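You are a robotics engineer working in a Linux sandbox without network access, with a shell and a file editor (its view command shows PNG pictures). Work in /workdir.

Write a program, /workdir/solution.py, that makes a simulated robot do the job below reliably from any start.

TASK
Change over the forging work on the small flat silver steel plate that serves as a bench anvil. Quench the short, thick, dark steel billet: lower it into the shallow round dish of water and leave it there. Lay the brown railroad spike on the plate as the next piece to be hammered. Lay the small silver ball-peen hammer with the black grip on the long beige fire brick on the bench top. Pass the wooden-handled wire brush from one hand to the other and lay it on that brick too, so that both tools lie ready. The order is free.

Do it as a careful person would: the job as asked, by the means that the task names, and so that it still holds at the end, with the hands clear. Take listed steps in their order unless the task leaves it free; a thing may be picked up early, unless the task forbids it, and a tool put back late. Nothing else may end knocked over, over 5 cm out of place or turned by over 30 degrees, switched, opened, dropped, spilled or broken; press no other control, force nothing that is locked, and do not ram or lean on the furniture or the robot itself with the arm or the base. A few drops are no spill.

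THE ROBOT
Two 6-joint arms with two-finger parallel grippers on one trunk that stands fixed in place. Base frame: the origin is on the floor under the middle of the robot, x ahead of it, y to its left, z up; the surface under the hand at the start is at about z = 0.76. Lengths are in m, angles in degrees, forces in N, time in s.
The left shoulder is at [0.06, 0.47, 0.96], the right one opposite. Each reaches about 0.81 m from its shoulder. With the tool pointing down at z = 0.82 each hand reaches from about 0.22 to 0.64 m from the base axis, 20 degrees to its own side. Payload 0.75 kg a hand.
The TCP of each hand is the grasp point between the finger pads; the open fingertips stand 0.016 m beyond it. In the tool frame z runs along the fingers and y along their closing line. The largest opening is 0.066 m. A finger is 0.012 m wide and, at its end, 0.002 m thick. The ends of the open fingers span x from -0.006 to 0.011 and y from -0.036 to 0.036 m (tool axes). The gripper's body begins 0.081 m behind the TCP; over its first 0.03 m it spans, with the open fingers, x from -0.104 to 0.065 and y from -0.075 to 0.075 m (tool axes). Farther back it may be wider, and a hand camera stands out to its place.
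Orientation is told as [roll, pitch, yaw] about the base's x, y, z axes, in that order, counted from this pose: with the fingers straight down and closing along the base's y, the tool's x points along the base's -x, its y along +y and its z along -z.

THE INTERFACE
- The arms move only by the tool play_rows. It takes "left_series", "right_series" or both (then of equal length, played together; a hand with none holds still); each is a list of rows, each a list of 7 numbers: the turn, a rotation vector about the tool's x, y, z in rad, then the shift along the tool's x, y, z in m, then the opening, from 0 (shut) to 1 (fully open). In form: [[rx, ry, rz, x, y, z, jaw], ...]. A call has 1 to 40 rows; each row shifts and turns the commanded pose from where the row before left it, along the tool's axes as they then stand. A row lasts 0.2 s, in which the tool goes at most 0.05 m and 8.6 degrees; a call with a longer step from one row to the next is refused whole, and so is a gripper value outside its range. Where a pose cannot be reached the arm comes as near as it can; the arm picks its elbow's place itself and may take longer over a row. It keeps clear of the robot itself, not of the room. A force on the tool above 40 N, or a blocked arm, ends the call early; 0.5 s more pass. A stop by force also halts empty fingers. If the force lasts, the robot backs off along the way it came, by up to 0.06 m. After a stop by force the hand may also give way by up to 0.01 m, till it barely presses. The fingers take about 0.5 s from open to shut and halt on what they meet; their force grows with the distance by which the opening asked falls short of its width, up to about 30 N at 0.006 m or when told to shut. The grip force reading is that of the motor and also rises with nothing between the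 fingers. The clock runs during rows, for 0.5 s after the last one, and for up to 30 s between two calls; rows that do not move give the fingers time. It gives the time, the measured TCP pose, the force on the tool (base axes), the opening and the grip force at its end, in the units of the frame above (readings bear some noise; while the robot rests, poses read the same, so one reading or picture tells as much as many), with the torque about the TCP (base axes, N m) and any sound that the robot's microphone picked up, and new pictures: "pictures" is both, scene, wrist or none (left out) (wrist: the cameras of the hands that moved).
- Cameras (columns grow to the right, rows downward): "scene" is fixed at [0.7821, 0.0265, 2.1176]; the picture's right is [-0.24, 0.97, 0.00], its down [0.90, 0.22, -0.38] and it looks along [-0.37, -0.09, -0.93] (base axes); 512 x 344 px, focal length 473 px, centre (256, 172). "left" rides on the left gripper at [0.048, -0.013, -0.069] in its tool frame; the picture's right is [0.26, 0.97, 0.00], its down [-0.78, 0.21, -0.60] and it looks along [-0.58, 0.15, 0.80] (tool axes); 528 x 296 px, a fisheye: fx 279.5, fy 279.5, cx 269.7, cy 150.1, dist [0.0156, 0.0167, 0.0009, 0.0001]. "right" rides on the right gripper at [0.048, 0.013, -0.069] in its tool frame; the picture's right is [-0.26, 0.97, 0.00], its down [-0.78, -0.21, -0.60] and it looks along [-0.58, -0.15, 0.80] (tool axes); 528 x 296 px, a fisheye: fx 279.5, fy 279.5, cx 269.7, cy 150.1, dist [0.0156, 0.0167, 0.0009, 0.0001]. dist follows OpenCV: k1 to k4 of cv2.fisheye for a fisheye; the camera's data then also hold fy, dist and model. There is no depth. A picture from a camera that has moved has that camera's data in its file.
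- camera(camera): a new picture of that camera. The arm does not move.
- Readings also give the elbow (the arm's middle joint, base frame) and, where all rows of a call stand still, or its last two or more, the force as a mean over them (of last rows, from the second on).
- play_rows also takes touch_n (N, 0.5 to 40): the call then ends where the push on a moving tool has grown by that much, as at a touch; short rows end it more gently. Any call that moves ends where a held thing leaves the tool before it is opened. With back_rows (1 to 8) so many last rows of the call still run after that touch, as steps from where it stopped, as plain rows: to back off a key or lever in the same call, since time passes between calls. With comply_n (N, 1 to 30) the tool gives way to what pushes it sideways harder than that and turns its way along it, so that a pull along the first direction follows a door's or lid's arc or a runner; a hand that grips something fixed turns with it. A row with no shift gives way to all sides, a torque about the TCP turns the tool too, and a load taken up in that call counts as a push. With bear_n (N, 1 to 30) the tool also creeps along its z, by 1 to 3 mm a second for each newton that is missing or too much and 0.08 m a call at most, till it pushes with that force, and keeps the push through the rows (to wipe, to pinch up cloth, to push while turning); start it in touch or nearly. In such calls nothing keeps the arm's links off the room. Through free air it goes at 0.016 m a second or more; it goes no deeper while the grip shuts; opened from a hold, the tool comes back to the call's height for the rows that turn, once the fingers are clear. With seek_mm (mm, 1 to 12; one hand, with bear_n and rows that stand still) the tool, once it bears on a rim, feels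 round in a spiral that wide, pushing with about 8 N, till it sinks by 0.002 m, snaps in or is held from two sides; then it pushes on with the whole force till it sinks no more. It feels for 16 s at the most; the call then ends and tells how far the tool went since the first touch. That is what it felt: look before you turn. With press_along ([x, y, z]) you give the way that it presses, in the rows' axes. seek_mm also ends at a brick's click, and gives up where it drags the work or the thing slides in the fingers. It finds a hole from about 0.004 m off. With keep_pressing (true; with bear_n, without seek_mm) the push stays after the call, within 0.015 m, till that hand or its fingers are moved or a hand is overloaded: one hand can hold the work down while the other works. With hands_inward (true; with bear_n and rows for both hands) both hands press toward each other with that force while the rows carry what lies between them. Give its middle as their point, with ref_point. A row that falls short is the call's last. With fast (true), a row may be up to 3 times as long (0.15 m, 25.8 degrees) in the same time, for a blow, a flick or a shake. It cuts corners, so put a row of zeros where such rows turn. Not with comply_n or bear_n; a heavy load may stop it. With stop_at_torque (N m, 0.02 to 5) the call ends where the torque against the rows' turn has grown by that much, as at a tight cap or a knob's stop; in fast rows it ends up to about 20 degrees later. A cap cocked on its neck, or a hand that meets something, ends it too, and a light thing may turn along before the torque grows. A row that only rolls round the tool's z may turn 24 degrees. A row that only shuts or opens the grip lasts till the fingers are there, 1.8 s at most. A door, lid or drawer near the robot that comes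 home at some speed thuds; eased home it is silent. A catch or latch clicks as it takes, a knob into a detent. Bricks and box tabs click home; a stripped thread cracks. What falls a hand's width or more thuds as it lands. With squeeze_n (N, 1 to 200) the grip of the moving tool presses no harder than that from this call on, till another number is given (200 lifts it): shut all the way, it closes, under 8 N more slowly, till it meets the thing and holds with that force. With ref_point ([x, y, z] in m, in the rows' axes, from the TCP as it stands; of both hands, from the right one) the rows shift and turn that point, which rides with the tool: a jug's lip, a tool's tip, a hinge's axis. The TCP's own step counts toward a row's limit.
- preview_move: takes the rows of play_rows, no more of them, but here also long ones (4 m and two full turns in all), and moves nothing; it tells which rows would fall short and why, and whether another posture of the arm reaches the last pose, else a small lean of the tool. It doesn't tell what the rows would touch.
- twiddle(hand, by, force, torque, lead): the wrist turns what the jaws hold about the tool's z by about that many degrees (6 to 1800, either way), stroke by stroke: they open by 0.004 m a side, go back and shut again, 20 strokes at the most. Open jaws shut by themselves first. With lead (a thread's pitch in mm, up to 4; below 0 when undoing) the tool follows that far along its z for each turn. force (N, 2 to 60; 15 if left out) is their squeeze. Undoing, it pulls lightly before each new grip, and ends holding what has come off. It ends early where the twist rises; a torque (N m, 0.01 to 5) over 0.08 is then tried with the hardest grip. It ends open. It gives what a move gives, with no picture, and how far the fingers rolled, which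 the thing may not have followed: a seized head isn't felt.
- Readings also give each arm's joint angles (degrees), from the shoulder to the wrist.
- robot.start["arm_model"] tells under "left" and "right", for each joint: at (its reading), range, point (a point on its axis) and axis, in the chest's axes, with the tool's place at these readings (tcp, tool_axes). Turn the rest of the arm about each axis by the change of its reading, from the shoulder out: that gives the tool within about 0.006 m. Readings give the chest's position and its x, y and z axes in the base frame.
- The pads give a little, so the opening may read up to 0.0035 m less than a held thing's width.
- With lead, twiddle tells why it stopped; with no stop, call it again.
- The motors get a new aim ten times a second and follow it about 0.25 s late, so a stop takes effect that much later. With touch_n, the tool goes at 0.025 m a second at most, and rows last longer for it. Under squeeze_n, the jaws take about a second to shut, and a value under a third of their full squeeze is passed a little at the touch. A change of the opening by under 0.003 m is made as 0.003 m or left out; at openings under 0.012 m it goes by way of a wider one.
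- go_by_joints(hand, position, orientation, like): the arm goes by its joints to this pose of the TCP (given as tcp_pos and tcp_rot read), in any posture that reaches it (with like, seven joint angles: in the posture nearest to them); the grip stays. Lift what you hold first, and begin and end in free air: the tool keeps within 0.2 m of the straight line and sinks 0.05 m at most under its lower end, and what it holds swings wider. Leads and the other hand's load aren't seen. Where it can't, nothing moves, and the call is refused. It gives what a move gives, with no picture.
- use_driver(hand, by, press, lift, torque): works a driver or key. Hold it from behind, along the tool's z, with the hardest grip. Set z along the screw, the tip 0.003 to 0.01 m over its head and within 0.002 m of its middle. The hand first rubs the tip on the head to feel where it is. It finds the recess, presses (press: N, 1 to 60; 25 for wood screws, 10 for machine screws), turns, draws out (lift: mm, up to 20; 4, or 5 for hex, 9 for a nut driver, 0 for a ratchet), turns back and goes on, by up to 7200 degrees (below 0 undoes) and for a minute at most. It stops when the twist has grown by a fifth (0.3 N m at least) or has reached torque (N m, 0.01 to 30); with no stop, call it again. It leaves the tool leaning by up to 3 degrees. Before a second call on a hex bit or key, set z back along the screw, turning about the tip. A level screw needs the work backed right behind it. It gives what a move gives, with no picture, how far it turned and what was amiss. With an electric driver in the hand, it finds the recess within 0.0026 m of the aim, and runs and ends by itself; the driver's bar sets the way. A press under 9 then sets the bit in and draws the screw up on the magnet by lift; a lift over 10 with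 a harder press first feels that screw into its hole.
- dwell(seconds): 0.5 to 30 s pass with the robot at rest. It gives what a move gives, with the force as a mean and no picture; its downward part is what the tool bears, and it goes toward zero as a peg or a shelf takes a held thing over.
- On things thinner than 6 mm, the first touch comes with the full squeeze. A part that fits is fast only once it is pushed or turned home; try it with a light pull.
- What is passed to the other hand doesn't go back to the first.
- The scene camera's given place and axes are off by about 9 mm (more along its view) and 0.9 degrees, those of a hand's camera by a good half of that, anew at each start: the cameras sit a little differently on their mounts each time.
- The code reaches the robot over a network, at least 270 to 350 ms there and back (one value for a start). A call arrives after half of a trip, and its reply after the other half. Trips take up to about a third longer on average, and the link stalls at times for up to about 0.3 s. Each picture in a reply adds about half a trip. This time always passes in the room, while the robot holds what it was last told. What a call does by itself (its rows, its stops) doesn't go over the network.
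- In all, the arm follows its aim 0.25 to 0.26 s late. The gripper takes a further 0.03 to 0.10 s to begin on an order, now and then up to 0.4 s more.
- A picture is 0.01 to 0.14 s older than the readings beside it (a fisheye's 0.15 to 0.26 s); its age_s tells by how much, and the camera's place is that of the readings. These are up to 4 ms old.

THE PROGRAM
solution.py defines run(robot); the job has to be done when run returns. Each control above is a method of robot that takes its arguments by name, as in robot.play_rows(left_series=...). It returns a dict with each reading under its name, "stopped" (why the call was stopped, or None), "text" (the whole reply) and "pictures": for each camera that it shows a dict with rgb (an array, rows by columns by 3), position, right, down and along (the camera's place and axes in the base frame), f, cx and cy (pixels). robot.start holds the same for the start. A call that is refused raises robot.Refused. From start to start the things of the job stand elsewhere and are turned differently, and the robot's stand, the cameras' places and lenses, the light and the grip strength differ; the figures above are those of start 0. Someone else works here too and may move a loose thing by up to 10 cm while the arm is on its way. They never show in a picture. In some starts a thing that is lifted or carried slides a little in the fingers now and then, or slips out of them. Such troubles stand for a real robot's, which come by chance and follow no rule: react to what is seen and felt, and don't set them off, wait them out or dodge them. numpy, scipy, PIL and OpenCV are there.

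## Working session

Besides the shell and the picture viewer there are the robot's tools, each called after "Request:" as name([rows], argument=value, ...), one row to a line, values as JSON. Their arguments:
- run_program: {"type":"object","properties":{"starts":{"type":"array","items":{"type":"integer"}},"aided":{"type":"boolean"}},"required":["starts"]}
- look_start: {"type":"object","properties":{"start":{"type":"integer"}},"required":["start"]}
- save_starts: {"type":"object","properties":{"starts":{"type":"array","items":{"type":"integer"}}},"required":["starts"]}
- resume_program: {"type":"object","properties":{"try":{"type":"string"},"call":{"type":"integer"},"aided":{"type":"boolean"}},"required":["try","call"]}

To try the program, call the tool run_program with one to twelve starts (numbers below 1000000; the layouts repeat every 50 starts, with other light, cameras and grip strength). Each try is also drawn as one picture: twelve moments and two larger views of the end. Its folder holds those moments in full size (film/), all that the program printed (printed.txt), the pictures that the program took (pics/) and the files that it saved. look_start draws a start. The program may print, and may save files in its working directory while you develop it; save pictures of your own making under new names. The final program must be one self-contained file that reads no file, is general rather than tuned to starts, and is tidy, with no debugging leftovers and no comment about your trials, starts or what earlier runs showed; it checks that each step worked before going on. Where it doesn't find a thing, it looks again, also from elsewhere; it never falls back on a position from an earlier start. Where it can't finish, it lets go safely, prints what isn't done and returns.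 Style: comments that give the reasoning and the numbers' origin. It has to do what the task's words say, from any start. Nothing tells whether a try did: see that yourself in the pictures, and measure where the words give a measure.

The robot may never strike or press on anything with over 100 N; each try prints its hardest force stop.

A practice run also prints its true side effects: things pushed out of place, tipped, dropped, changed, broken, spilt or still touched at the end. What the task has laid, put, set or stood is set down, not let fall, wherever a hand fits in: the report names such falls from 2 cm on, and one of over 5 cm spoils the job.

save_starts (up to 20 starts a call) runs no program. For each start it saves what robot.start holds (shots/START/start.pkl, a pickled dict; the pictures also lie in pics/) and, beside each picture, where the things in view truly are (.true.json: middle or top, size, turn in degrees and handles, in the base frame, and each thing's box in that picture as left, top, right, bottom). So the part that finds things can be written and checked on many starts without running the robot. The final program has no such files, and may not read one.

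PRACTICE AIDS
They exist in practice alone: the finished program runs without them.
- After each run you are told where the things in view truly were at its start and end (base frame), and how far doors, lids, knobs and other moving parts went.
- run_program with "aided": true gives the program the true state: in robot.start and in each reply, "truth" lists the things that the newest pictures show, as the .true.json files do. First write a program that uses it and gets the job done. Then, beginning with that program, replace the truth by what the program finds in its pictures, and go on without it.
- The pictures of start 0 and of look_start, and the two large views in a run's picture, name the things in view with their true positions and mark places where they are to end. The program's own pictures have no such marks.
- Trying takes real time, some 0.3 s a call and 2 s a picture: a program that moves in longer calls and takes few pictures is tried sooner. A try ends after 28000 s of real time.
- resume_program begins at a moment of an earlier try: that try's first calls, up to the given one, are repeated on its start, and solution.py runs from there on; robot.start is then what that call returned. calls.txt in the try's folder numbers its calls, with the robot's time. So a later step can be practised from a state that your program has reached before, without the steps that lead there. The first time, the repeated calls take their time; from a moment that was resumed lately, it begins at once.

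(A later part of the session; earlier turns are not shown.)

```bash
cd /workdir/dev && cat t_land.py t_plan.py t_slide.py t_clear.py t_load.py t_dest.py truth.py sheet.py show.py; du -sh ../runs ../shots; cat ../runs/012_start4/trace.txt | head -120
```

```text
from common import *
for d in sorted(glob.glob('../runs/'+sys.argv[1]+'*')):
    L=load(d); tr=open(d+'/trace.txt').read().split('\n')
    for k,l in enumerate(tr):
        if ' land ' not in l: continue
        i=int(l.split()[0]); hand=[w for w in l.split() if w in HANDS]; hand=hand[0] if hand else [x for x in tr[:k] if '    held ' in x][-1].split()[3]
        held=[x for x in tr[:k] if '    held ' in x][-1]; name=held.split()[4]
        j=i
        while 'touch_n' in L[j-1][1].get('args',{}): j-=1
        out=[]
        for m in range(j-1,i+3):
            r=L[m][1]; t={x['name']:x for x in r['truth']}.get(NAMES[name])
            tag='T' if 'touch_n' in r['args'] else ' '
            out.append(f"{tag}{'*' if r['stopped'] else ''} z{r[hand+'_tcp_pos'][2]*1000:.0f} F{r[hand+'_wrist_force'][2]:.0f} "+(f"({t['foot_top_z'][0]*1000:.0f},{t['foot_top_z'][1]*1000:.0f})" if t else '-'))
        print(d[-7:],name,l.split()[-1][:6],'|'.join(out))
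from common import *
class R: pass
def job(s):
    r=R(); r.start=start(s); j=Job(r); T=truth(s)
    for n in SHAPES: j.map.put(n,SHAPES[n][0],tpose(T,n),LEVEL)
    rep=dict(r.start)
    for a in j.cell.arms:
        q=np.zeros(7); q[a.chain.joints]=np.degrees(a.solve(a.rest_pose)); rep[a.hand+'_joint angles']=q
    j.cell.reply=rep
    return j
def f(P): return '['+' '.join(f'{v:.0f}' for v in np.r_[P[:3]*1000,np.degrees(P[3:])])+']'
if __name__=='__main__':
  for s in map(int,sys.argv[1:]) if sys.argv[1:] else range(40):
    j=job(s); line=f'{s:2d}'; t0=time.time()
    for n in GOALS:
        sh=SHAPES[n][0]; places=j.plan.goal_places(n,sh)
        c,a,g,room=j.plan.best_pass(j.left,j.right) if n=='brush' else j.plan.best_pick(n,j.cell.arms,places)
        if c==np.inf: line+=f' | {n} INF'; continue
        line+=f' | {c:4.1f} {a.hand[0]} u{g[0]*1000:.0f} l{np.degrees(g[4]):.0f} r{room*1000:.0f}'
        if n=='brush': a=j.right; x,fc=max(PASS_GRIPS,key=lambda o:abs(o[0]-g[0])); g=grip_pose(sh,x,fc,PASS_LEAN)
        p=j.plan.best_place(a,Load(n,sh,g),j.map[n],places)[1]; rel=relative(j.map[GOALS[n]],p)
        line+=f' e{np.degrees(a.solve(compose(p,g))[2]):.0f} '+(f'v{rel[1]*1000:.0f} s{np.degrees(wrap(rel[3],np.pi)):.0f}' if GOALS[n]=='brick' else '')+f' t{np.degrees(np.abs(rel[4:]).max()):.0f}'
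        j.map.put(n,sh,pose_at(*p[:2],BENCH_Z+FLOORS[GOALS[n]],p[3]),LEVEL)
    print(line,round(time.time()-t0),flush=True)
from common import *
import re
for d in sorted(glob.glob('../runs/'+sys.argv[1]+'*')):
    L=load(d); tr=open(d+'/trace.txt').read().split('\n'); out={}; key=None
    rows=[l for l in tr if '    held ' in l or ' grasp ' in l]
    n=0
    for a,b in zip(rows,rows[1:]):
        if ' grasp ' in a: n+=1; continue
        if ' grasp ' in b: continue
        w=a.split(); i=int(w[0]); name=w[4]
        if int(b.split()[0])!=i+1: continue
        est=np.array(re.search(r'\[(.*?)\]',b).group(1).split(),float)   # estimate after call i
        t={x['name']:x for x in L[i][1]['truth']}[NAMES[name]]; P=tpose([t],name)
        ax=np.array([np.cos(est[3]*DEG),np.sin(est[3]*DEG)])
        dxy=P[:2]*1000-est[:2]; zmid=np.mean(t['foot_top_z'])*1000-SHAPES[name][0].top*500+(1.5 if name=='hammer' else 0)
        out.setdefault((n,name,w[3]),[]).append((dxy@ax,zmid-est[2],(t['foot_top_z'][1]-t['foot_top_z'][0])*1000-SHAPES[name][0].top*1000))
    for k,v in out.items():
        v=np.array(v); print(d[-7:],k[1],k[2][0],'du',np.round(v[:,0]).astype(int).tolist()[::2],'dz',np.round(v[:,1]).astype(int).tolist()[::2],'ext',int(v[:,2].max()))
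from common import *
import re
for d in sorted(glob.glob('../runs/'+sys.argv[1]+'*')):
    L=load(d); tr=open(d+'/trace.txt').read().split('\n'); out=[]
    for k,l in enumerate(tr):
        m=re.search(r'seems_moved (brick|dish|plate)',l)
        if m:
            h=[x for x in tr[:k] if '    held ' in x][-1]; i=int(l.split()[0]); hand=h.split()[3]
            foot=float(re.findall(r'\[(.*?)\]',h)[-1].split(',')[0]); top={'brick':.824,'dish':.801,'plate':.768}[m.group(1)]
            r=L[i-2][1]
            out.append(f"{h.split()[4]} {1000*(foot-top):.0f} (g{1000*(r['goal'][hand][2]-r[hand+'_tcp_pos'][2]):.0f} e{r[hand+'_joint angles'][3]:.0f})")
    print(d[-7:],' | '.join(out))
from replay import *
import resource
ims=[]
for run,i in (('011_start0',224),('011_start3',162)):
    L=load('../runs/'+run)
    for dx,dz,dp in ((0,0,0),(8,0,0),(-12,5,0),(0,-8,4),(5,3,-7),(0,0,12)):
        c=cell_at(L,i); a=c.arms[0]; g0=a.load.grip
        c.map.cov=np.diag(np.full(len(c.map.x),1e-6))
        a.load=a.load._replace(grip=g0+pose_at(dx*MM,0,dz*MM,pitch=dp*DEG))
        vs=[view_at(L,k,c,True)[1] for k in (i,i+2)]
        c.check_load(a,vs); d=a.load.grip-g0; d[3]=wrap(d[3])
        print(run,(dx,dz,dp),d*[1e3,1e3,1e3,57.3,57.3,57.3])
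        if dx==dz==dp==0: ims+=[overlay(c,v,1,names=['x'],poses=[(a.load.shape,a.load_pose(),(0,255,0))]) for v in vs]
sheet(ims,'a.png',cols=3,scale=1)
from replay import *
rng=np.random.default_rng(0)
ims=[]
for run,pairs in (('011_start0',[(21,'dish'),(41,'plate'),(109,'plate'),(133,'brick'),(193,'brick'),(238,'brick')]),('011_start3',[(136,'brick'),(176,'brick')])):
    L=load('../runs/'+run)
    for i,n in pairs:
        c=cell_at(L,i); c.unused_cameras=set()
        c.map.cov=np.diag(np.full(len(c.map.x),1e-8)); c.map.loosen(n,LEVEL*.6)
        vs=[view_at(L,k,c)[1] for k in (i,i+1)]
        ims.append(overlay(c,vs[0],1))
        def sc():
            fits=[c.map.fit(v,[n]) for v in vs]; sh=sum(f.shown[n] for f in fits)
            return [(int(f.shown[n]),round(float(f.support[n]),2)) for f in fits], sum(f.support[n]*f.shown[n] for f in fits)/max(sh,1)
        t=sc(); p=c.map[n]; out=[]
        for k in range(14):
            a=rng.uniform(0,6.28); d=rng.uniform(.03,.1)
            c.map.x[c.map.slots[n]]=p+pose_at(d*np.cos(a),d*np.sin(a)); out.append(sc()[1])
        print(run,i,n,t[0],round(t[1],2),np.round(np.sort(out)*100))
sheet(ims,'a.png',cols=3,scale=1)
import json, pickle, numpy as np, glob, os
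def truth(s):
    T={}
    for c in ('scene','left','right'):
        for t in json.load(open(f'/workdir/shots/{s}/pics/000_{c}.true.json'))['things']:
            T.setdefault(t['name'],t)
    return T
def start(s): return pickle.load(open(f'/workdir/shots/{s}/start.pkl','rb'))
if __name__=='__main__':
    names=set()
    for s in range(40): names|=set(truth(s))
    print(names)
    for n in ['steel billet','steel plate','flux dish','railroad spike','ball-peen hammer','large fire brick','wire brush']:
        print(n)
        for s in range(40):
            t=truth(s).get(n)
            if t is None: print(s,None); continue
            print(s,t['centre'],t['size'] if s<6 else '',t['yaw'],t['tilt'],t['foot_top_z'],t.get('handles','')) if n in('wire brush',) or s<14 else None
import sys, cv2, numpy as np
def sheet(files, out, cols=3, scale=1.0, labels=None):
    ims=[]
    for i,f in enumerate(files):
        im=cv2.imread(f) if isinstance(f,str) else f
        im=cv2.resize(im,None,fx=scale,fy=scale,interpolation=cv2.INTER_CUBIC)
        cv2.putText(im,str(labels[i] if labels else i),(5,18),0,0.6,(0,255,255),2)
        ims.append(im)
    h=max(i.shape[0] for i in ims); w=max(i.shape[1] for i in ims)
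    rows=(len(ims)+cols-1)//cols
    S=np.zeros((rows*h,cols*w,3),np.uint8)
    for k,im in enumerate(ims):
        S[k//cols*h:k//cols*h+im.shape[0],k%cols*w:k%cols*w+im.shape[1]]=im
    cv2.imwrite(out,S)
if __name__=='__main__':
    sheet([f'shots/{i}/pics/000_scene.png' for i in range(12)],'dev/s0.png',labels=list(range(12)))
import sys,pickle,cv2; sys.path.insert(0,'/workdir/dev')
from sheet import sheet
L=pickle.load(open(sys.argv[1]+'/log.pkl','rb'))
ims=[];lab=[]
for a in sys.argv[4:]:
    i=int(a.rstrip('lrs')); P=L[i][1]['pictures']
    for c,p in P.items():
        if a[-1].isdigit() or c[0]==a[-1]: ims.append(p['rgb'][...,::-1].copy()); lab.append(f'{i}{c[0]}')
sheet(ims,'/workdir/dev/a.png',cols=int(sys.argv[2]),scale=float(sys.argv[3]),labels=lab)
1022M	../runs
85M	../shots
  2 t7 > survey
  3 t0   search brick (scene) True shape0 [592 -240 760 170 0 0] last 0.48
  3 t0   search dish (scene) True shape0 [636 216 760 0 0 0] last 0.64
  3 t0   search plate (scene) True shape0 [490 124 760 88 0 0] last 0.71
  3 t0   search hammer (scene) True shape0 [396 -186 760 90 0 0] last 0.32
  3 t0   search brush (scene) True shape0 [334 148 760 82 0 0] last 0.17
  3 t0   search spike (scene) True shape0 [478 40 760 175 0 0] last 0.10
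  3 t0   search billet (scene) True shape0 [492 124 768 90 0 0] last 0.19
  3 t0 > transfer hammer
  3 t0   best_pick hammer (left,right) <100> -> (0.518,right,[54 0 20 0 20 0],0.009)
 15 t0   seems_moved hammer True [(84, 0.31)]
 15 t0   best_pick hammer (left,right) <100> -> (0.508,right,[54 0 20 0 20 0],0.009)
 23 t0 > grasp right hammer [54 0 20 0 20 0]
 28 t59 > deliver right
 29 t62     held right hammer [371 -193 760 90 -0 0] true [0.356, -0.198, 0.836] -91.0 90 [0.824, 0.848] w 0.0206
 30 t64     held right hammer [366 -199 827 90 -2 2] true [0.361, -0.193, 0.854] -90.0 92 [0.838, 0.869] w 0.0206
 31 t69     held right hammer [371 -193 845 90 0 -0] true [0.557, -0.208, 0.87] 171.0 89 [0.854, 0.886] w 0.0206
 32 t0     held right hammer [551 -216 861 -10 1 2] true [0.557, -0.208, 0.87] 171.0 89 [0.854, 0.886] w 0.0206
 33 t0     held right hammer [551 -216 861 -10 1 2] true [0.557, -0.208, 0.87] 171.0 89 [0.854, 0.886] w 0.0206
 33 t0   seems_moved brick True [(36, 0.58), (63, 0.29)]
 33 t0   stand_off right [ 0.6 -0.3  0.8] -> [540 -400 865 -25 20 0]
 34 t73     held right hammer [551 -216 861 -10 1 2] true [0.504, -0.363, 0.85] 154.0 90 [0.839, 0.862] w 0.0206
 35 t0     held right hammer [493 -370 845 -25 -1 2] true [0.504, -0.363, 0.85] 154.0 90 [0.839, 0.862] w 0.0206
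 36 t76     held right hammer [493 -369 845 -25 -1 2] true [0.559, -0.211, 0.863] 169.0 89 [0.849, 0.878] w 0.0206
 37 t0     held right hammer [551 -219 859 -10 1 2] true [0.559, -0.211, 0.864] 169.0 89 [0.849, 0.878] w 0.0206
 38 t0     held right hammer [551 -219 859 -10 1 2] true [0.559, -0.21, 0.864] 169.0 89 [0.849, 0.878] w 0.0206
 38 t0 > set_down right [548 -224 824 -10 -0 0] brick
 39 t79     held right hammer [551 -219 860 -10 1 2] true [0.559, -0.209, 0.861] 169.0 90 [0.847, 0.876] w 0.0206
 40 t80     held right hammer [551 -219 857 -10 1 2] true [0.557, -0.213, 0.849] 169.0 91 [0.836, 0.862] w 0.0206
 41 t82     held right hammer [550 -222 845 -10 -0 0] true [0.557, -0.214, 0.842] 170.0 92 [0.829, 0.855] w 0.0206
 42 t84     held right hammer [550 -223 838 -10 -0 0] true [0.558, -0.213, 0.836] 170.0 92 [0.823, 0.849] w 0.0206
 43 t86     held right hammer [550 -223 832 -10 -0 -0] true [0.559, -0.213, 0.835] 170.0 91 [0.822, 0.849] w 0.0206
 43 t86   land 0.843 -> 0.00677
 46 t95 > survey
 47 t0   still hammer (scene) True found 0.33 share 1.00 [551 -222 824 -10 0 0] [555 -224 824 350 0 0]
 47 t0 > transfer brush
 47 t0   best_pass left right -> (2.51,left,[100 0 37 180 35 0],0.009)
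 59 t0   seems_moved brush True [(147, 0.0)]
 59 t0   best_pass left right -> (1.99,left,[100 0 37 180 35 0],0.009)
 63 t0   still brush (left) False found 0.59 share 1.00 [309 146 760 84 0 0] [369 78 760 90 0 0]
 63 t0   search brush (left) True shape0 [369 78 760 90 0 0] last 0.55
 63 t0   best_pass left right -> (1.6,left,[100 0 37 180 35 0],0.009)
 69 t0   seems_moved brush False [(149, 0.52)]
 69 t0 > grasp left brush [100 0 37 180 35 0]
 71 t140 > hand_over left right
 72 t142     held left brush [371 79 760 90 -0 0] true [0.366, 0.081, 0.799] 90.0 2 [0.777, 0.821] w 0.0294
 73 t144     held left brush [365 85 778 90 2 2] true [0.368, 0.076, 0.819] 89.0 1 [0.797, 0.841] w 0.0294
 74 t147 STOP stopped in row 9 (left hand): the held thing left the tool; the commanded pose is now the measured one
 74 t147     held left brush [369 80 798 90 0 0] true [0.41, -0.031, 0.783] 90.0 13 [0.733, 0.833] w 0.0294
 74 t147 PRINT Trouble: the brush has slipped out of the left hand.
 77 t155 > survey
 78 t0   still hammer (scene) True found 0.32 share 1.00 [553 -221 824 -11 -0 -0] [553 -221 824 350 0 0]
 78 t0   search brush (scene) True shape0 [400 -56 760 95 0 0] last 0.29
 78 t0 > transfer brush
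 78 t0   best_pass left right -> (3.24,left,[100 0 37 180 35 0],0.009)
 80 t0   still brush (left) False found 0.49 share 0.84 [401 -58 760 95 0 0] [399 -28 760 92 0 0]
 80 t0   search brush (left) True shape0 [399 -28 760 92 0 0] last 0.22
 80 t0   best_pass left right -> (1.72,left,[100 0 37 180 35 0],0.009)
 82 t0   best_pass left right -> (2.54,left,[100 0 37 180 35 0],0.009)
 84 t0   still brush (left) False found 0.48 share 1.00 [399 -45 760 93 0 0] [401 -61 760 92 0 0]
 84 t0   search brush (left) True shape0 [401 -59 760 92 0 0] last 0.20
 84 t0   best_pass left right -> (3.17,left,[100 0 37 180 35 0],0.009)
 91 t0   seems_moved brush True [(146, 0.17)]
 91 t0   best_pass left right -> (2.93,left,[100 0 37 180 35 0],0.009)
 99 t0 > grasp left brush [100 0 37 180 35 0]
101 t195 > hand_over left right
102 t198     held left brush [400 -51 760 93 0 -0] true [0.396, -0.032, 0.827] 92.0 33 [0.736, 0.917] w 0.0253
103 t199     held left brush [394 -43 839 93 3 2] true [0.404, -0.039, 0.859] 94.0 32 [0.772, 0.946] w 0.0252
104 t202     held left brush [402 -49 872 93 0 0] true [0.399, -0.13, 0.882] 92.0 31 [0.796, 0.967] w 0.0252
105 t204     held left brush [395 -140 896 90 -1 -2] true [0.4, -0.138, 0.812] 91.0 27 [0.734, 0.89] w 0.0252
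106 t206     held left brush [396 -146 821 90 -2 -2] true [0.396, -0.14, 0.795] 91.0 19 [0.733, 0.857] w 0.0252
107 t210     held left brush [391 -139 787 90 0 -0] true [0.396, -0.14, 0.795] 91.0 19 [0.733, 0.856] w 0.0252
108 t0     held left brush [392 -139 787 90 0 -0] true [0.396, -0.14, 0.795] 91.0 19 [0.733, 0.856] w 0.0252
109 t0     held left brush [392 -139 787 90 0 -0] true [0.396, -0.14, 0.795] 91.0 19 [0.733, 0.856] w 0.0252
109 t0   check_load [101 0 37 180 35 0] [95 3 20 178 49 1]
110 t215     held left brush [394 -126 782 91 14 0] true [0.396, -0.14, 0.794] 91.0 18 [0.733, 0.855] w 0.0252
111 t216     held left brush [394 -125 781 91 14 0] true [0.396, -0.14, 0.794] 91.0 18 [0.733, 0.855] w 0.0252
112 t219     held left brush [394 -125 781 91 14 0] true [0.395, -0.14, 0.794] 90.0 18 [0.733, 0.855] w 0.0252
113 t220     held left brush [394 -126 782 91 14 0] true [0.395, -0.14, 0.794] 90.0 18 [0.733, 0.854] w 0.0252
114 t222     held left brush [393 -125 780 91 14 1] true [0.398, -0.139, 0.793] 91.0 18 [0.733, 0.854] w 0.0252
115 t223     held right brush [394 -125 780 91 14 1] true [0.398, -0.139, 0.793] 91.0 18 [0.733, 0.854] w 0.0296
116 t226     held right brush [394 -125 779 91 14 1] true [0.398, -0.14, 0.793] 91.0 18 [0.733, 0.853] w 0.0296
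117 t230     held right brush [394 -125 779 91 14 1] true [0.398, -0.14, 0.793] 91.0 18 [0.733, 0.852] w 0.0296
117 t230 > deliver right
118 t234     held right brush [394 -125 778 91 14 1] true [0.395, -0.143, 0.885] 90.0 13 [0.836, 0.934] w 0.0296
119 t235     held right brush [390 -129 871 90 13 3] true [0.399, -0.14, 0.907] 91.0 14 [0.855, 0.959] w 0.0295
120 t241     held right brush [395 -126 894 91 14 0] true [0.546, -0.277, 0.925] -9.0 1 [0.902, 0.948] w 0.0295
121 t0     held right brush [549 -276 909 -10 1 1] true [0.546, -0.277, 0.925] -9.0 1 [0.902, 0.949] w 0.0295
122 t0     held right brush [549 -276 909 -10 1 1] true [0.546, -0.277, 0.925] -9.0 1 [0.902, 0.949] w 0.0295
122 t0   seems_moved brick True [(24, 0.1), (113, 0.41)]
122 t0   stand_off right [ 0.6 -0.3  0.8] -> [485 -320 931 -12 35 -0]
123 t244     held right brush [549 -276 909 -10 1 1] true [0.481, -0.316, 0.915] -11.0 0 [0.895, 0.936] w 0.0295
124 t0     held right brush [484 -315 900 -12 0 1] true [0.481, -0.317, 0.915] -11.0 0 [0.895, 0.936] w 0.0295
124 t0   still hammer (scene) True found 0.30 share 1.00 [552 -223 823 -11 -0 -0] [552 -227 823 350 0 0]
125 t247     held right brush [484 -315 900 -12 0 1] true [0.546, -0.278, 0.902] -10.0 2 [0.878, 0.925] w 0.0295
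126 t0     held right brush [549 -277 886 -10 1 2] true [0.546, -0.278, 0.902] -10.0 2 [0.878, 0.925] w 0.0295
127 t0     held right brush [549 -277 886 -10 1 2] true [0.546, -0.278, 0.902] -10.0 2 [0.878, 0.925] w 0.0295
127 t0 > set_down right [546 -278 824 -10 -0 -0] brick
128 t250     held right brush [549 -277 886 -10 1 2] true [0.548, -0.277, 0.88] -10.0 2 [0.856, 0.905] w 0.0295
129 t252     held right brush [552 -275 864 -10 2 2] true [0.543, -0.279, 0.86] -9.0 1 [0.839, 0.881] w 0.0295
130 t254     held right brush [546 -277 844 -10 0 0] true [0.544, -0.278, 0.844] -9.0 1 [0.823, 0.865] w 0.0295
131 t256     held right brush [547 -277 828 -10 0 -0] true [0.544, -0.278, 0.844] -10.0 1 [0.823, 0.865] w 0.0295
131 t256   land 0.862 -> 0.00457
134 t264 > survey
135 t0   still brick (scene) True found 0.31 share 1.00 [571 -251 760 170 0 0] [571 -259 760 170 0 0]
135 t0   still hammer (scene) True found 0.30 share 1.00 [552 -226 823 -10 -0 -0] [550 -226 823 350 0 0]
135 t0 > transfer billet
135 t0   best_pick billet (left,right) <72> -> (0.251,left,[0 0 22 180 20 0],0.009)
137 t0   still billet (left) True found 0.25 share 1.00 [471 121 768 90 -0 0] [465 125 768 90 0 0]
143 t0   seems_moved billet True [(49, 0.34)]
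143 t0   best_pick billet (left,right) <72> -> (0.254,left,[0 0 22 180 20 0],0.009)
147 t0   still billet (left) True found 0.26 share 1.00 [471 121 768 90 -0 0] [465 123 768 90 0 0]
153 t0 > grasp left billet [0 0 22 180 20 0]
156 t298 > deliver left
157 t300     held left billet [467 124 768 89 -0 0] true [0.461, 0.127, 0.803] -90.0 3 [0.79, 0.815] w 0.0278
158 t302     held left billet [458 133 791 89 2 3] true [0.47, 0.119, 0.834] -90.0 1 [0.822, 0.845] w 0.0278
159 t305     held left billet [468 124 822 89 0 0] true [0.626, 0.206, 0.858] -45.0 4 [0.844, 0.871] w 0.0278
160 t0     held left billet [621 208 845 134 -2 0] true [0.626, 0.206, 0.858] -45.0 4 [0.844, 0.871] w 0.0278
161 t0     held left billet [621 208 845 134 -2 0] true [0.626, 0.206, 0.858] -45.0 4 [0.844, 0.871] w 0.0278
161 t0   seems_moved dish False [(34, 0.68), (41, 0.72)]
```

View /workdir/runs/012_start4/film.png

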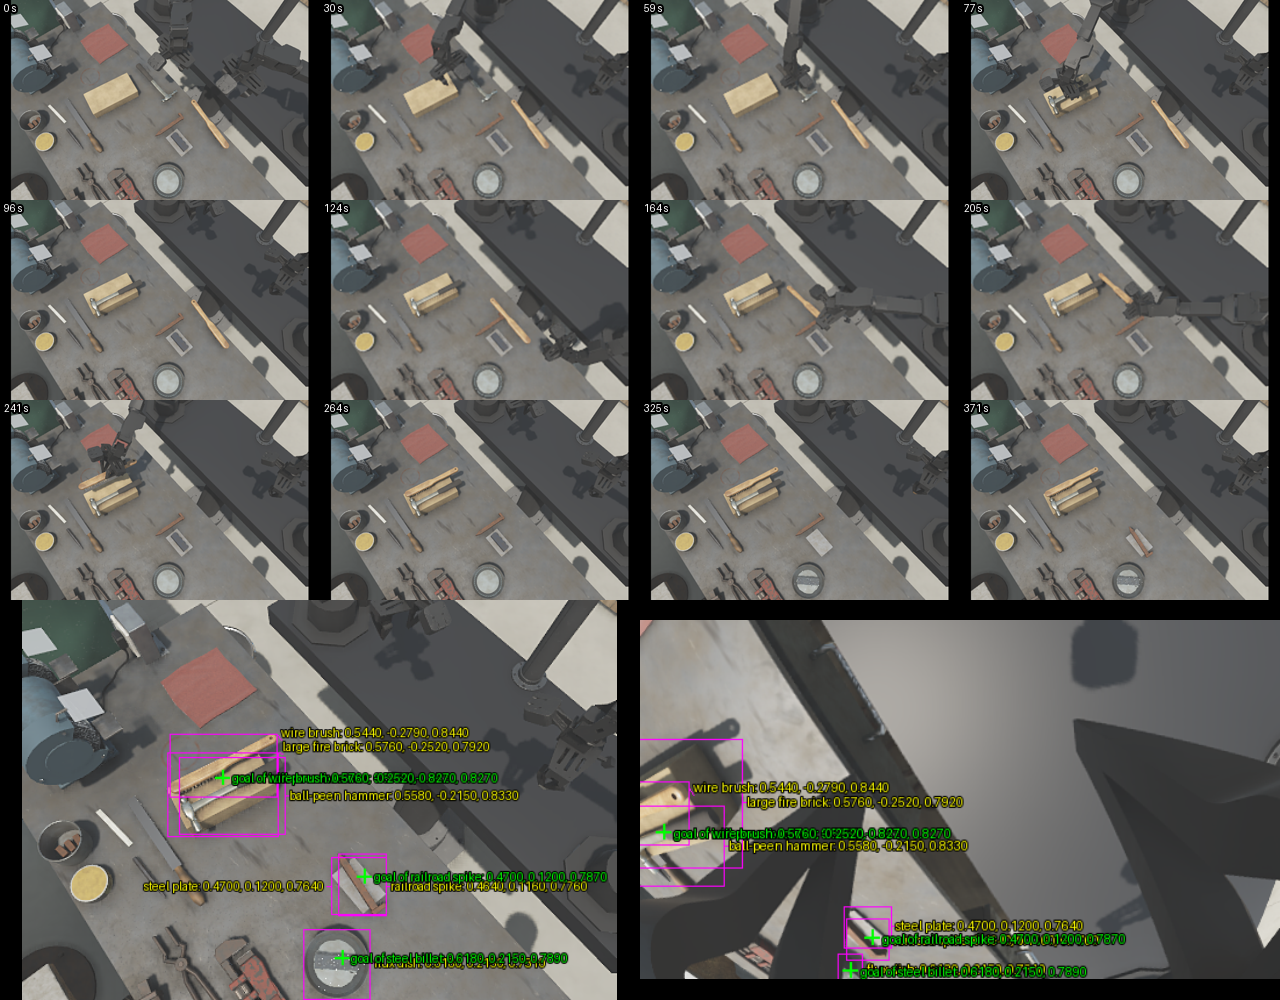

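```bash
cd /workdir/dev && cp -r parts old/parts_v3 && python3 t_land.py 012 | cut -c1-260
```

```text
_start1 hammer 0.0003   z859 F0 (837,864)|T* z841 F-3 (821,846)|  z841 F-1 (819,847)|  z885 F-8 (819,847)
_start1 brush 0.0079   z878 F4 (835,887)|T* z866 F-3 (824,867)|T* z866 F-2 (824,868)|  z866 F-2 (824,864)|  z907 F-8 (824,864)
_start1 billet 0.0075   z802 F1 (777,801)|T* z790 F-3 (766,790)|T* z790 F-1 (765,789)|  z790 F-0 (764,786)|  z836 F-9 (764,786)
_start1 spike 0.0125   z802 F-1 (781,798)|T* z797 F-2 (776,793)|T* z796 F-1 (775,792)|  z796 F-1 (768,784)|  z838 F-8 (768,784)
start12 hammer 0.0017   z862 F-2 (837,866)|T* z854 F-5 (830,857)|T* z849 F-4 (826,852)|T* z847 F-4 (824,850)|T* z843 F-4 (822,846)|  z843 F-2 (820,847)|  z887 F-8 (820,847)
start12 brush 0.014   z872 F-1 (828,891)|T* z868 F-2 (824,886)|T* z868 F-2 (824,886)|  z869 F-2 (824,864)|  z911 F-8 (824,864)
start12 billet 0.0022   z801 F2 (780,803)|T* z786 F-4 (765,789)|T* z784 F0 (764,786)|  z782 F-2 (764,786)|  z828 F-9 (764,786)
start12 spike 0.0095   z802 F-1 (785,801)|T* z796 F-2 (779,795)|T* z794 F-2 (777,794)|  z794 F0 (768,784)|  z838 F-8 (768,784)
start15 hammer -0.000   z863 F0 (839,865)|T* z844 F-6 (822,846)|  z844 F-1 (819,847)|  z887 F-9 (819,847)
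start15 brush -0.001   z882 F5 (847,888)|T* z858 F1 (824,865)|  z858 F-0 (824,864)|  z902 F-9 (824,864)
start15 billet 0.0062   z812 F0 (784,808)|T* z799 F-3 (773,796)|T* z797 F-2 (771,794)|  z797 F-0 (764,786)|  z838 F-8 (764,786)
start15 spike -0.000   z811 F1 (788,808)|T* z789 F-1 (768,786)|  z789 F-0 (768,784)|  z832 F-9 (768,784)
_start2 hammer -0.001   z862 F1 (840,866)|T* z842 F-2 (822,845)|  z842 F-2 (820,847)|  z886 F-8 (820,847)
_start2 brush -0.002   z882 F5 (847,890)|T* z858 F-2 (824,864)|  z857 F-2 (824,864)|  z906 F-10 (824,864)
_start2 billet 0.0109   z793 F-3 (771,793)|T* z791 F-2 (768,792)|  z791 F-1 (760,782)|  z833 F-8 (760,782)
_start2 billet -0.000   z805 F1 (784,807)|T* z785 F1 (764,788)|  z785 F-0 (764,786)|  z832 F-10 (764,786)
_start2 spike 0.0062   z810 F0 (789,807)|T* z796 F-3 (775,792)|T* z796 F-1 (775,792)|  z796 F-0 (768,784)|  z838 F-8 (768,784)
start23 hammer 0.0077   z864 F-5 (841,865)|T* z853 F-0 (830,856)|T* z853 F-1 (829,855)|  z852 F2 (819,847)|  z893 F-8 (819,847)
start23 brush -0.005   z885 F4 (838,892)|T* z858 F-1 (824,864)|  z858 F0 (824,864)|  z906 F-10 (824,864)
start23 billet 0.0112   z807 F1 (779,802)|T* z799 F-2 (770,794)|T* z798 F-1 (770,793)|  z797 F-0 (760,782)|  z837 F-9 (760,782)
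start23 billet -0.000   z807 F-2 (783,808)|T* z802 F-2 (779,803)|T* z799 F-2 (776,801)|T* z787 F-3 (765,789)|  z787 F-1 (764,786)|  z831 F-7 (764,786)
start23 spike 0.0002   z809 F2 (787,806)|T* z789 F-2 (768,784)|  z789 F-1 (768,784)|  z832 F-8 (768,784)
start35 hammer 0.0147   z862 F-2 (838,868)|T* z856 F-3 (832,861)|T* z856 F-1 (832,861)|  z856 F-1 (820,847)|  z898 F-9 (820,847)
start35 brush 0.0162   z882 F2 (830,895)|T* z879 F-1 (827,893)|T* z878 F-0 (827,893)|  z878 F0 (824,864)|  z919 F-9 (824,864)
start35 billet -0.000   z799 F2 (783,807)|T* z779 F-2 (764,787)|  z779 F-1 (764,786)|  z826 F-9 (764,786)
start35 spike 0.0088   z808 F0 (792,811)|T* z792 F-2 (777,795)|T* z792 F-3 (776,794)|  z792 F-1 (768,784)|  z836 F-9 (768,784)
_start4 hammer 0.0067   z865 F-3 (836,862)|T* z858 F-3 (829,855)|T* z851 F-3 (823,849)|T* z851 F-4 (822,849)|  z851 F-2 (820,847)|  z890 F-4 (820,847)
_start4 brush 0.0045   z883 F2 (839,881)|T* z867 F-1 (823,865)|T* z867 F-2 (823,865)|  z866 F-2 (824,864)|  z914 F-10 (824,864)
_start4 billet 0.0074   z806 F2 (784,808)|T* z795 F-3 (773,797)|T* z794 F0 (772,796)|  z794 F0 (764,786)|  z835 F-8 (764,786)
_start4 spike 0.0121   z809 F-8 (787,808)|T* z802 F-4 (779,803)|T* z800 F-3 (777,801)|T* z799 F-3 (776,800)|  z799 F-1 (768,784)|  z844 F-8 (768,784)
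_start5 hammer 0.0189   z860 F1 (839,866)|T* z859 F-3 (838,864)|  z864 F-4 (844,869)|  z852 F-7 (833,858)
_start5 hammer 0.0007   z797 F3 (776,803)|T* z777 F-0 (757,782)|  z776 F-1 (757,782)|  z823 F-9 (757,782)
_start5 hammer 0.0129   z856 F-0 (838,861)|T* z854 F-3 (836,859)|T* z853 F-2 (836,859)|  z853 F-1 (819,848)|  z894 F-10 (819,848)
_start5 brush 0.0070   z874 F-2 (839,883)|T* z863 F-3 (826,871)|T* z864 F-2 (827,872)|  z867 F-1 (824,864)|  z910 F-8 (824,864)
_start5 billet -0.000   z805 F0 (783,807)|T* z784 F-2 (764,786)|  z785 F-1 (764,786)|  z831 F-9 (764,786)
_start5 spike 0.0020   z803 F-1 (783,803)|T* z787 F-2 (767,787)|  z787 F-1 (768,784)|  z829 F-9 (768,784)
_start7 hammer 0.0114   z866 F-1 (840,870)|T* z856 F-4 (832,859)|T* z856 F-2 (831,859)|  z856 F-2 (820,847)|  z903 F-9 (820,847)
_start7 brush 0.0005   z880 F5 (839,885)|T* z860 F0 (824,865)|  z860 F-0 (824,864)|  z909 F-10 (824,864)
_start7 billet 0.0126   z799 F-1 (780,804)|T* z794 F-2 (775,799)|T* z794 F-1 (775,799)|  z797 F1 (764,786)|  z835 F-9 (764,786)
_start7 spike -5.63e   z803 F1 (782,805)|T* z786 F-3 (768,785)|  z785 F-1 (768,784)|  z827 F-9 (768,784)
_start9 hammer -0.001   z865 F2 (840,869)|T* z843 F-1 (822,845)|  z843 F-2 (820,847)|  z884 F-8 (820,847)
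_start9 brush -0.002   z880 F6 (844,895)|T* z858 F-1 (824,864)|  z858 F-2 (824,864)|  z906 F-10 (824,864)
_start9 billet 0.0108   z797 F1 (781,804)|T* z791 F-4 (774,797)|T* z790 F0 (774,797)|  z790 F-2 (764,786)|  z840 F-6 (764,786)
_start9 spike 0.0007   z806 F-1 (788,807)|T* z786 F-2 (768,786)|  z786 F-0 (768,784)|  z828 F-9 (768,784)
```

```bash
cd /workdir/dev && grep -h "STOP\|PRINT\|SOUND" ../runs/012*/trace.txt | cut -c1-220 | sort -k3 | awk '{$1="";$2=""; print}' | sort | uniq -c | sort -rn | head -30; sed -n 1,200p ../runs/012_start2/trace.txt | grep -n -A22 "grasp left billet" | cut -c1-200
```

```text
      3   STOP stopped in row 3 (left hand): the force on the tool passed its limit at 40 N (the readings are from after the stop); the commanded pose is now the measured one
      2   STOP stopped in row 6 (left hand): the force on the tool passed its limit at 40 N (the readings are from after the stop); the commanded pose is now the measured one
      1   STOP stopped in row 9 (left hand): the held thing left the tool; the commanded pose is now the measured one
      1   STOP stopped in row 2 (left hand): the force on the tool passed its limit at 40 N (the readings are from after the stop); the commanded pose is now the measured one
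      1   PRINT Trouble: the left hand is held up.
      1   PRINT Trouble: the hammer doesn't come to rest on the brick.
      1   PRINT Trouble: the brush has slipped out of the left hand.
73:100 t0 > grasp left billet [0 0 22 180 20 0]
74-102 t204 > deliver left
75-103 t206     held left billet [418 -33 768 90 -0 0] true [0.411, -0.022, 0.789] -90.0 4 [0.776, 0.803] w 0.0276
76-104 t208 STOP stopped in row 3 (left hand): the force on the tool passed its limit at 40 N (the readings are from after the stop); the commanded pose is now the measured one
77-104 t208     held left billet [410 -24 779 90 3 3] true [0.415, -0.025, 0.798] -90.0 3 [0.785, 0.811] w 0.0276
78-105 t210 STOP stopped in row 6 (left hand): the force on the tool passed its limit at 40 N (the readings are from after the stop); the commanded pose is now the measured one
79-105 t210     held left billet [414 -28 788 90 3 2] true [0.413, -0.023, 0.796] -90.0 3 [0.783, 0.81] w 0.0276
80-106 t212 STOP stopped in row 6 (left hand): the force on the tool passed its limit at 40 N (the readings are from after the stop); the commanded pose is now the measured one
81-106 t212     held left billet [413 -25 786 90 3 2] true [0.414, -0.023, 0.797] -90.0 3 [0.784, 0.81] w 0.0276
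82-106 t212 PRINT Trouble: the left hand is held up.
83-107 t214     held left billet [414 -26 787 90 3 2] true [0.414, -0.022, 0.797] -90.0 3 [0.783, 0.81] w 0.0276
84-108 t216     held left billet [413 -24 786 90 3 2] true [0.512, 0.056, 0.774] -60.0 2 [0.761, 0.786] w 0.0276
85-108 t216 > set_down left [520 50 760 120 0 0] bench
86-109 t218     held left billet [511 53 764 120 2 1] true [0.514, 0.055, 0.772] -60.0 1 [0.76, 0.784] w 0.0276
87-110 t219     held left billet [513 53 762 120 2 1] true [0.516, 0.055, 0.775] -60.0 1 [0.763, 0.786] w 0.0276
88-111 t221     held left billet [516 52 766 120 1 1] true [0.519, 0.055, 0.782] -60.0 0 [0.77, 0.793] w 0.0276
89-112 t222 STOP stopped in row 3 (left hand): the force on the tool passed its limit at 40 N (the readings are from after the stop); the commanded pose is now the measured one
90-112 t222     held left billet [519 52 771 120 1 0] true [0.52, 0.055, 0.782] -60.0 0 [0.771, 0.793] w 0.0276
91-113 t224     held left billet [520 53 772 120 1 -0] true [0.519, 0.054, 0.782] -60.0 0 [0.771, 0.793] w 0.0276
92-114 t225     held left billet [518 52 772 120 1 0] true [0.52, 0.053, 0.78] -60.0 1 [0.768, 0.792] w 0.0276
93-114 t225   land 0.78 -> 0.0109
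94-117 t234 > survey
95-118 t0   still hammer (scene) True found 0.28 share 1.00 [534 -289 824 -21 -0 -0] [534 -289 824 340 0 0]
--
102:136 t0 > grasp left billet [0 0 22 180 20 0]
103-141 t271 > deliver left
104-142 t274     held left billet [518 51 760 121 -0 -0] true [0.507, 0.062, 0.79] -59.0 3 [0.777, 0.804] w 0.0276
105-143 t275     held left billet [506 60 780 121 4 1] true [0.519, 0.051, 0.816] -59.0 1 [0.804, 0.827] w 0.0276
106-144 t276 STOP stopped in row 2 (left hand): the force on the tool passed its limit at 40 N (the readings are from after the stop); the commanded pose is now the measured one
107-144 t276     held left billet [518 50 806 120 1 0] true [0.519, 0.052, 0.816] -59.0 1 [0.805, 0.828] w 0.0276
108-145 t278     held left billet [518 51 806 120 2 0] true [0.514, 0.054, 0.806] -59.0 1 [0.794, 0.818] w 0.0276
109-146 t279 STOP stopped in row 3 (left hand): the force on the tool passed its limit at 40 N (the readings are from after the stop); the commanded pose is now the measured one
110-146 t279     held left billet [513 53 796 120 2 1] true [0.514, 0.055, 0.807] -59.0 1 [0.795, 0.819] w 0.0276
111-147 t281     held left billet [513 53 797 120 2 1] true [0.514, 0.055, 0.805] -59.0 1 [0.793, 0.818] w 0.0276
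112-148 t284     held left billet [512 53 795 120 2 1] true [0.419, 0.221, 0.82] -45.0 1 [0.809, 0.832] w 0.0276
113-149 t0     held left billet [418 218 808 135 2 1] true [0.419, 0.221, 0.82] -45.0 1 [0.809, 0.832] w 0.0276
114-150 t0     held left billet [418 218 808 135 2 1] true [0.419, 0.221, 0.82] -45.0 1 [0.809, 0.832] w 0.0276
115-150 t0   seems_moved dish True [(59, 0.4), (108, 0.33)]
116-150 t0   stand_off left [0.4 0.2 0.8] -> [320 320 842 -40 20 -0]
117-151 t287     held left billet [418 218 808 135 2 1] true [0.419, 0.221, 0.821] -45.0 1 [0.809, 0.833] w 0.0276
118-152 t288     held left billet [418 219 809 135 2 1] true [0.423, 0.222, 0.832] -45.0 1 [0.821, 0.844] w 0.0276
119-153 t291     held left billet [422 220 820 135 0 0] true [0.323, 0.32, 0.845] -40.0 2 [0.833, 0.858] w 0.0276
120-154 t0     held left billet [323 317 832 139 -1 0] true [0.323, 0.32, 0.845] -40.0 2 [0.833, 0.858] w 0.0276
121-154 t0   still hammer (scene) True found 0.29 share 1.00 [534 -289 824 -20 -0 -0] [534 -289 824 340 0 0]
122-154 t0   still brush (scene) False found 0.34 share 1.00 [558 -357 824 157 -0 -0] [510 -251 824 340 0 0]
123-154 t0   search brush (scene) True shape0 [565 -350 824 160 0 0] last 0.16
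124-155 t296     held left billet [323 317 832 139 -1 0] true [0.429, 0.222, 0.851] -45.0 3 [0.837, 0.864] w 0.0276
```

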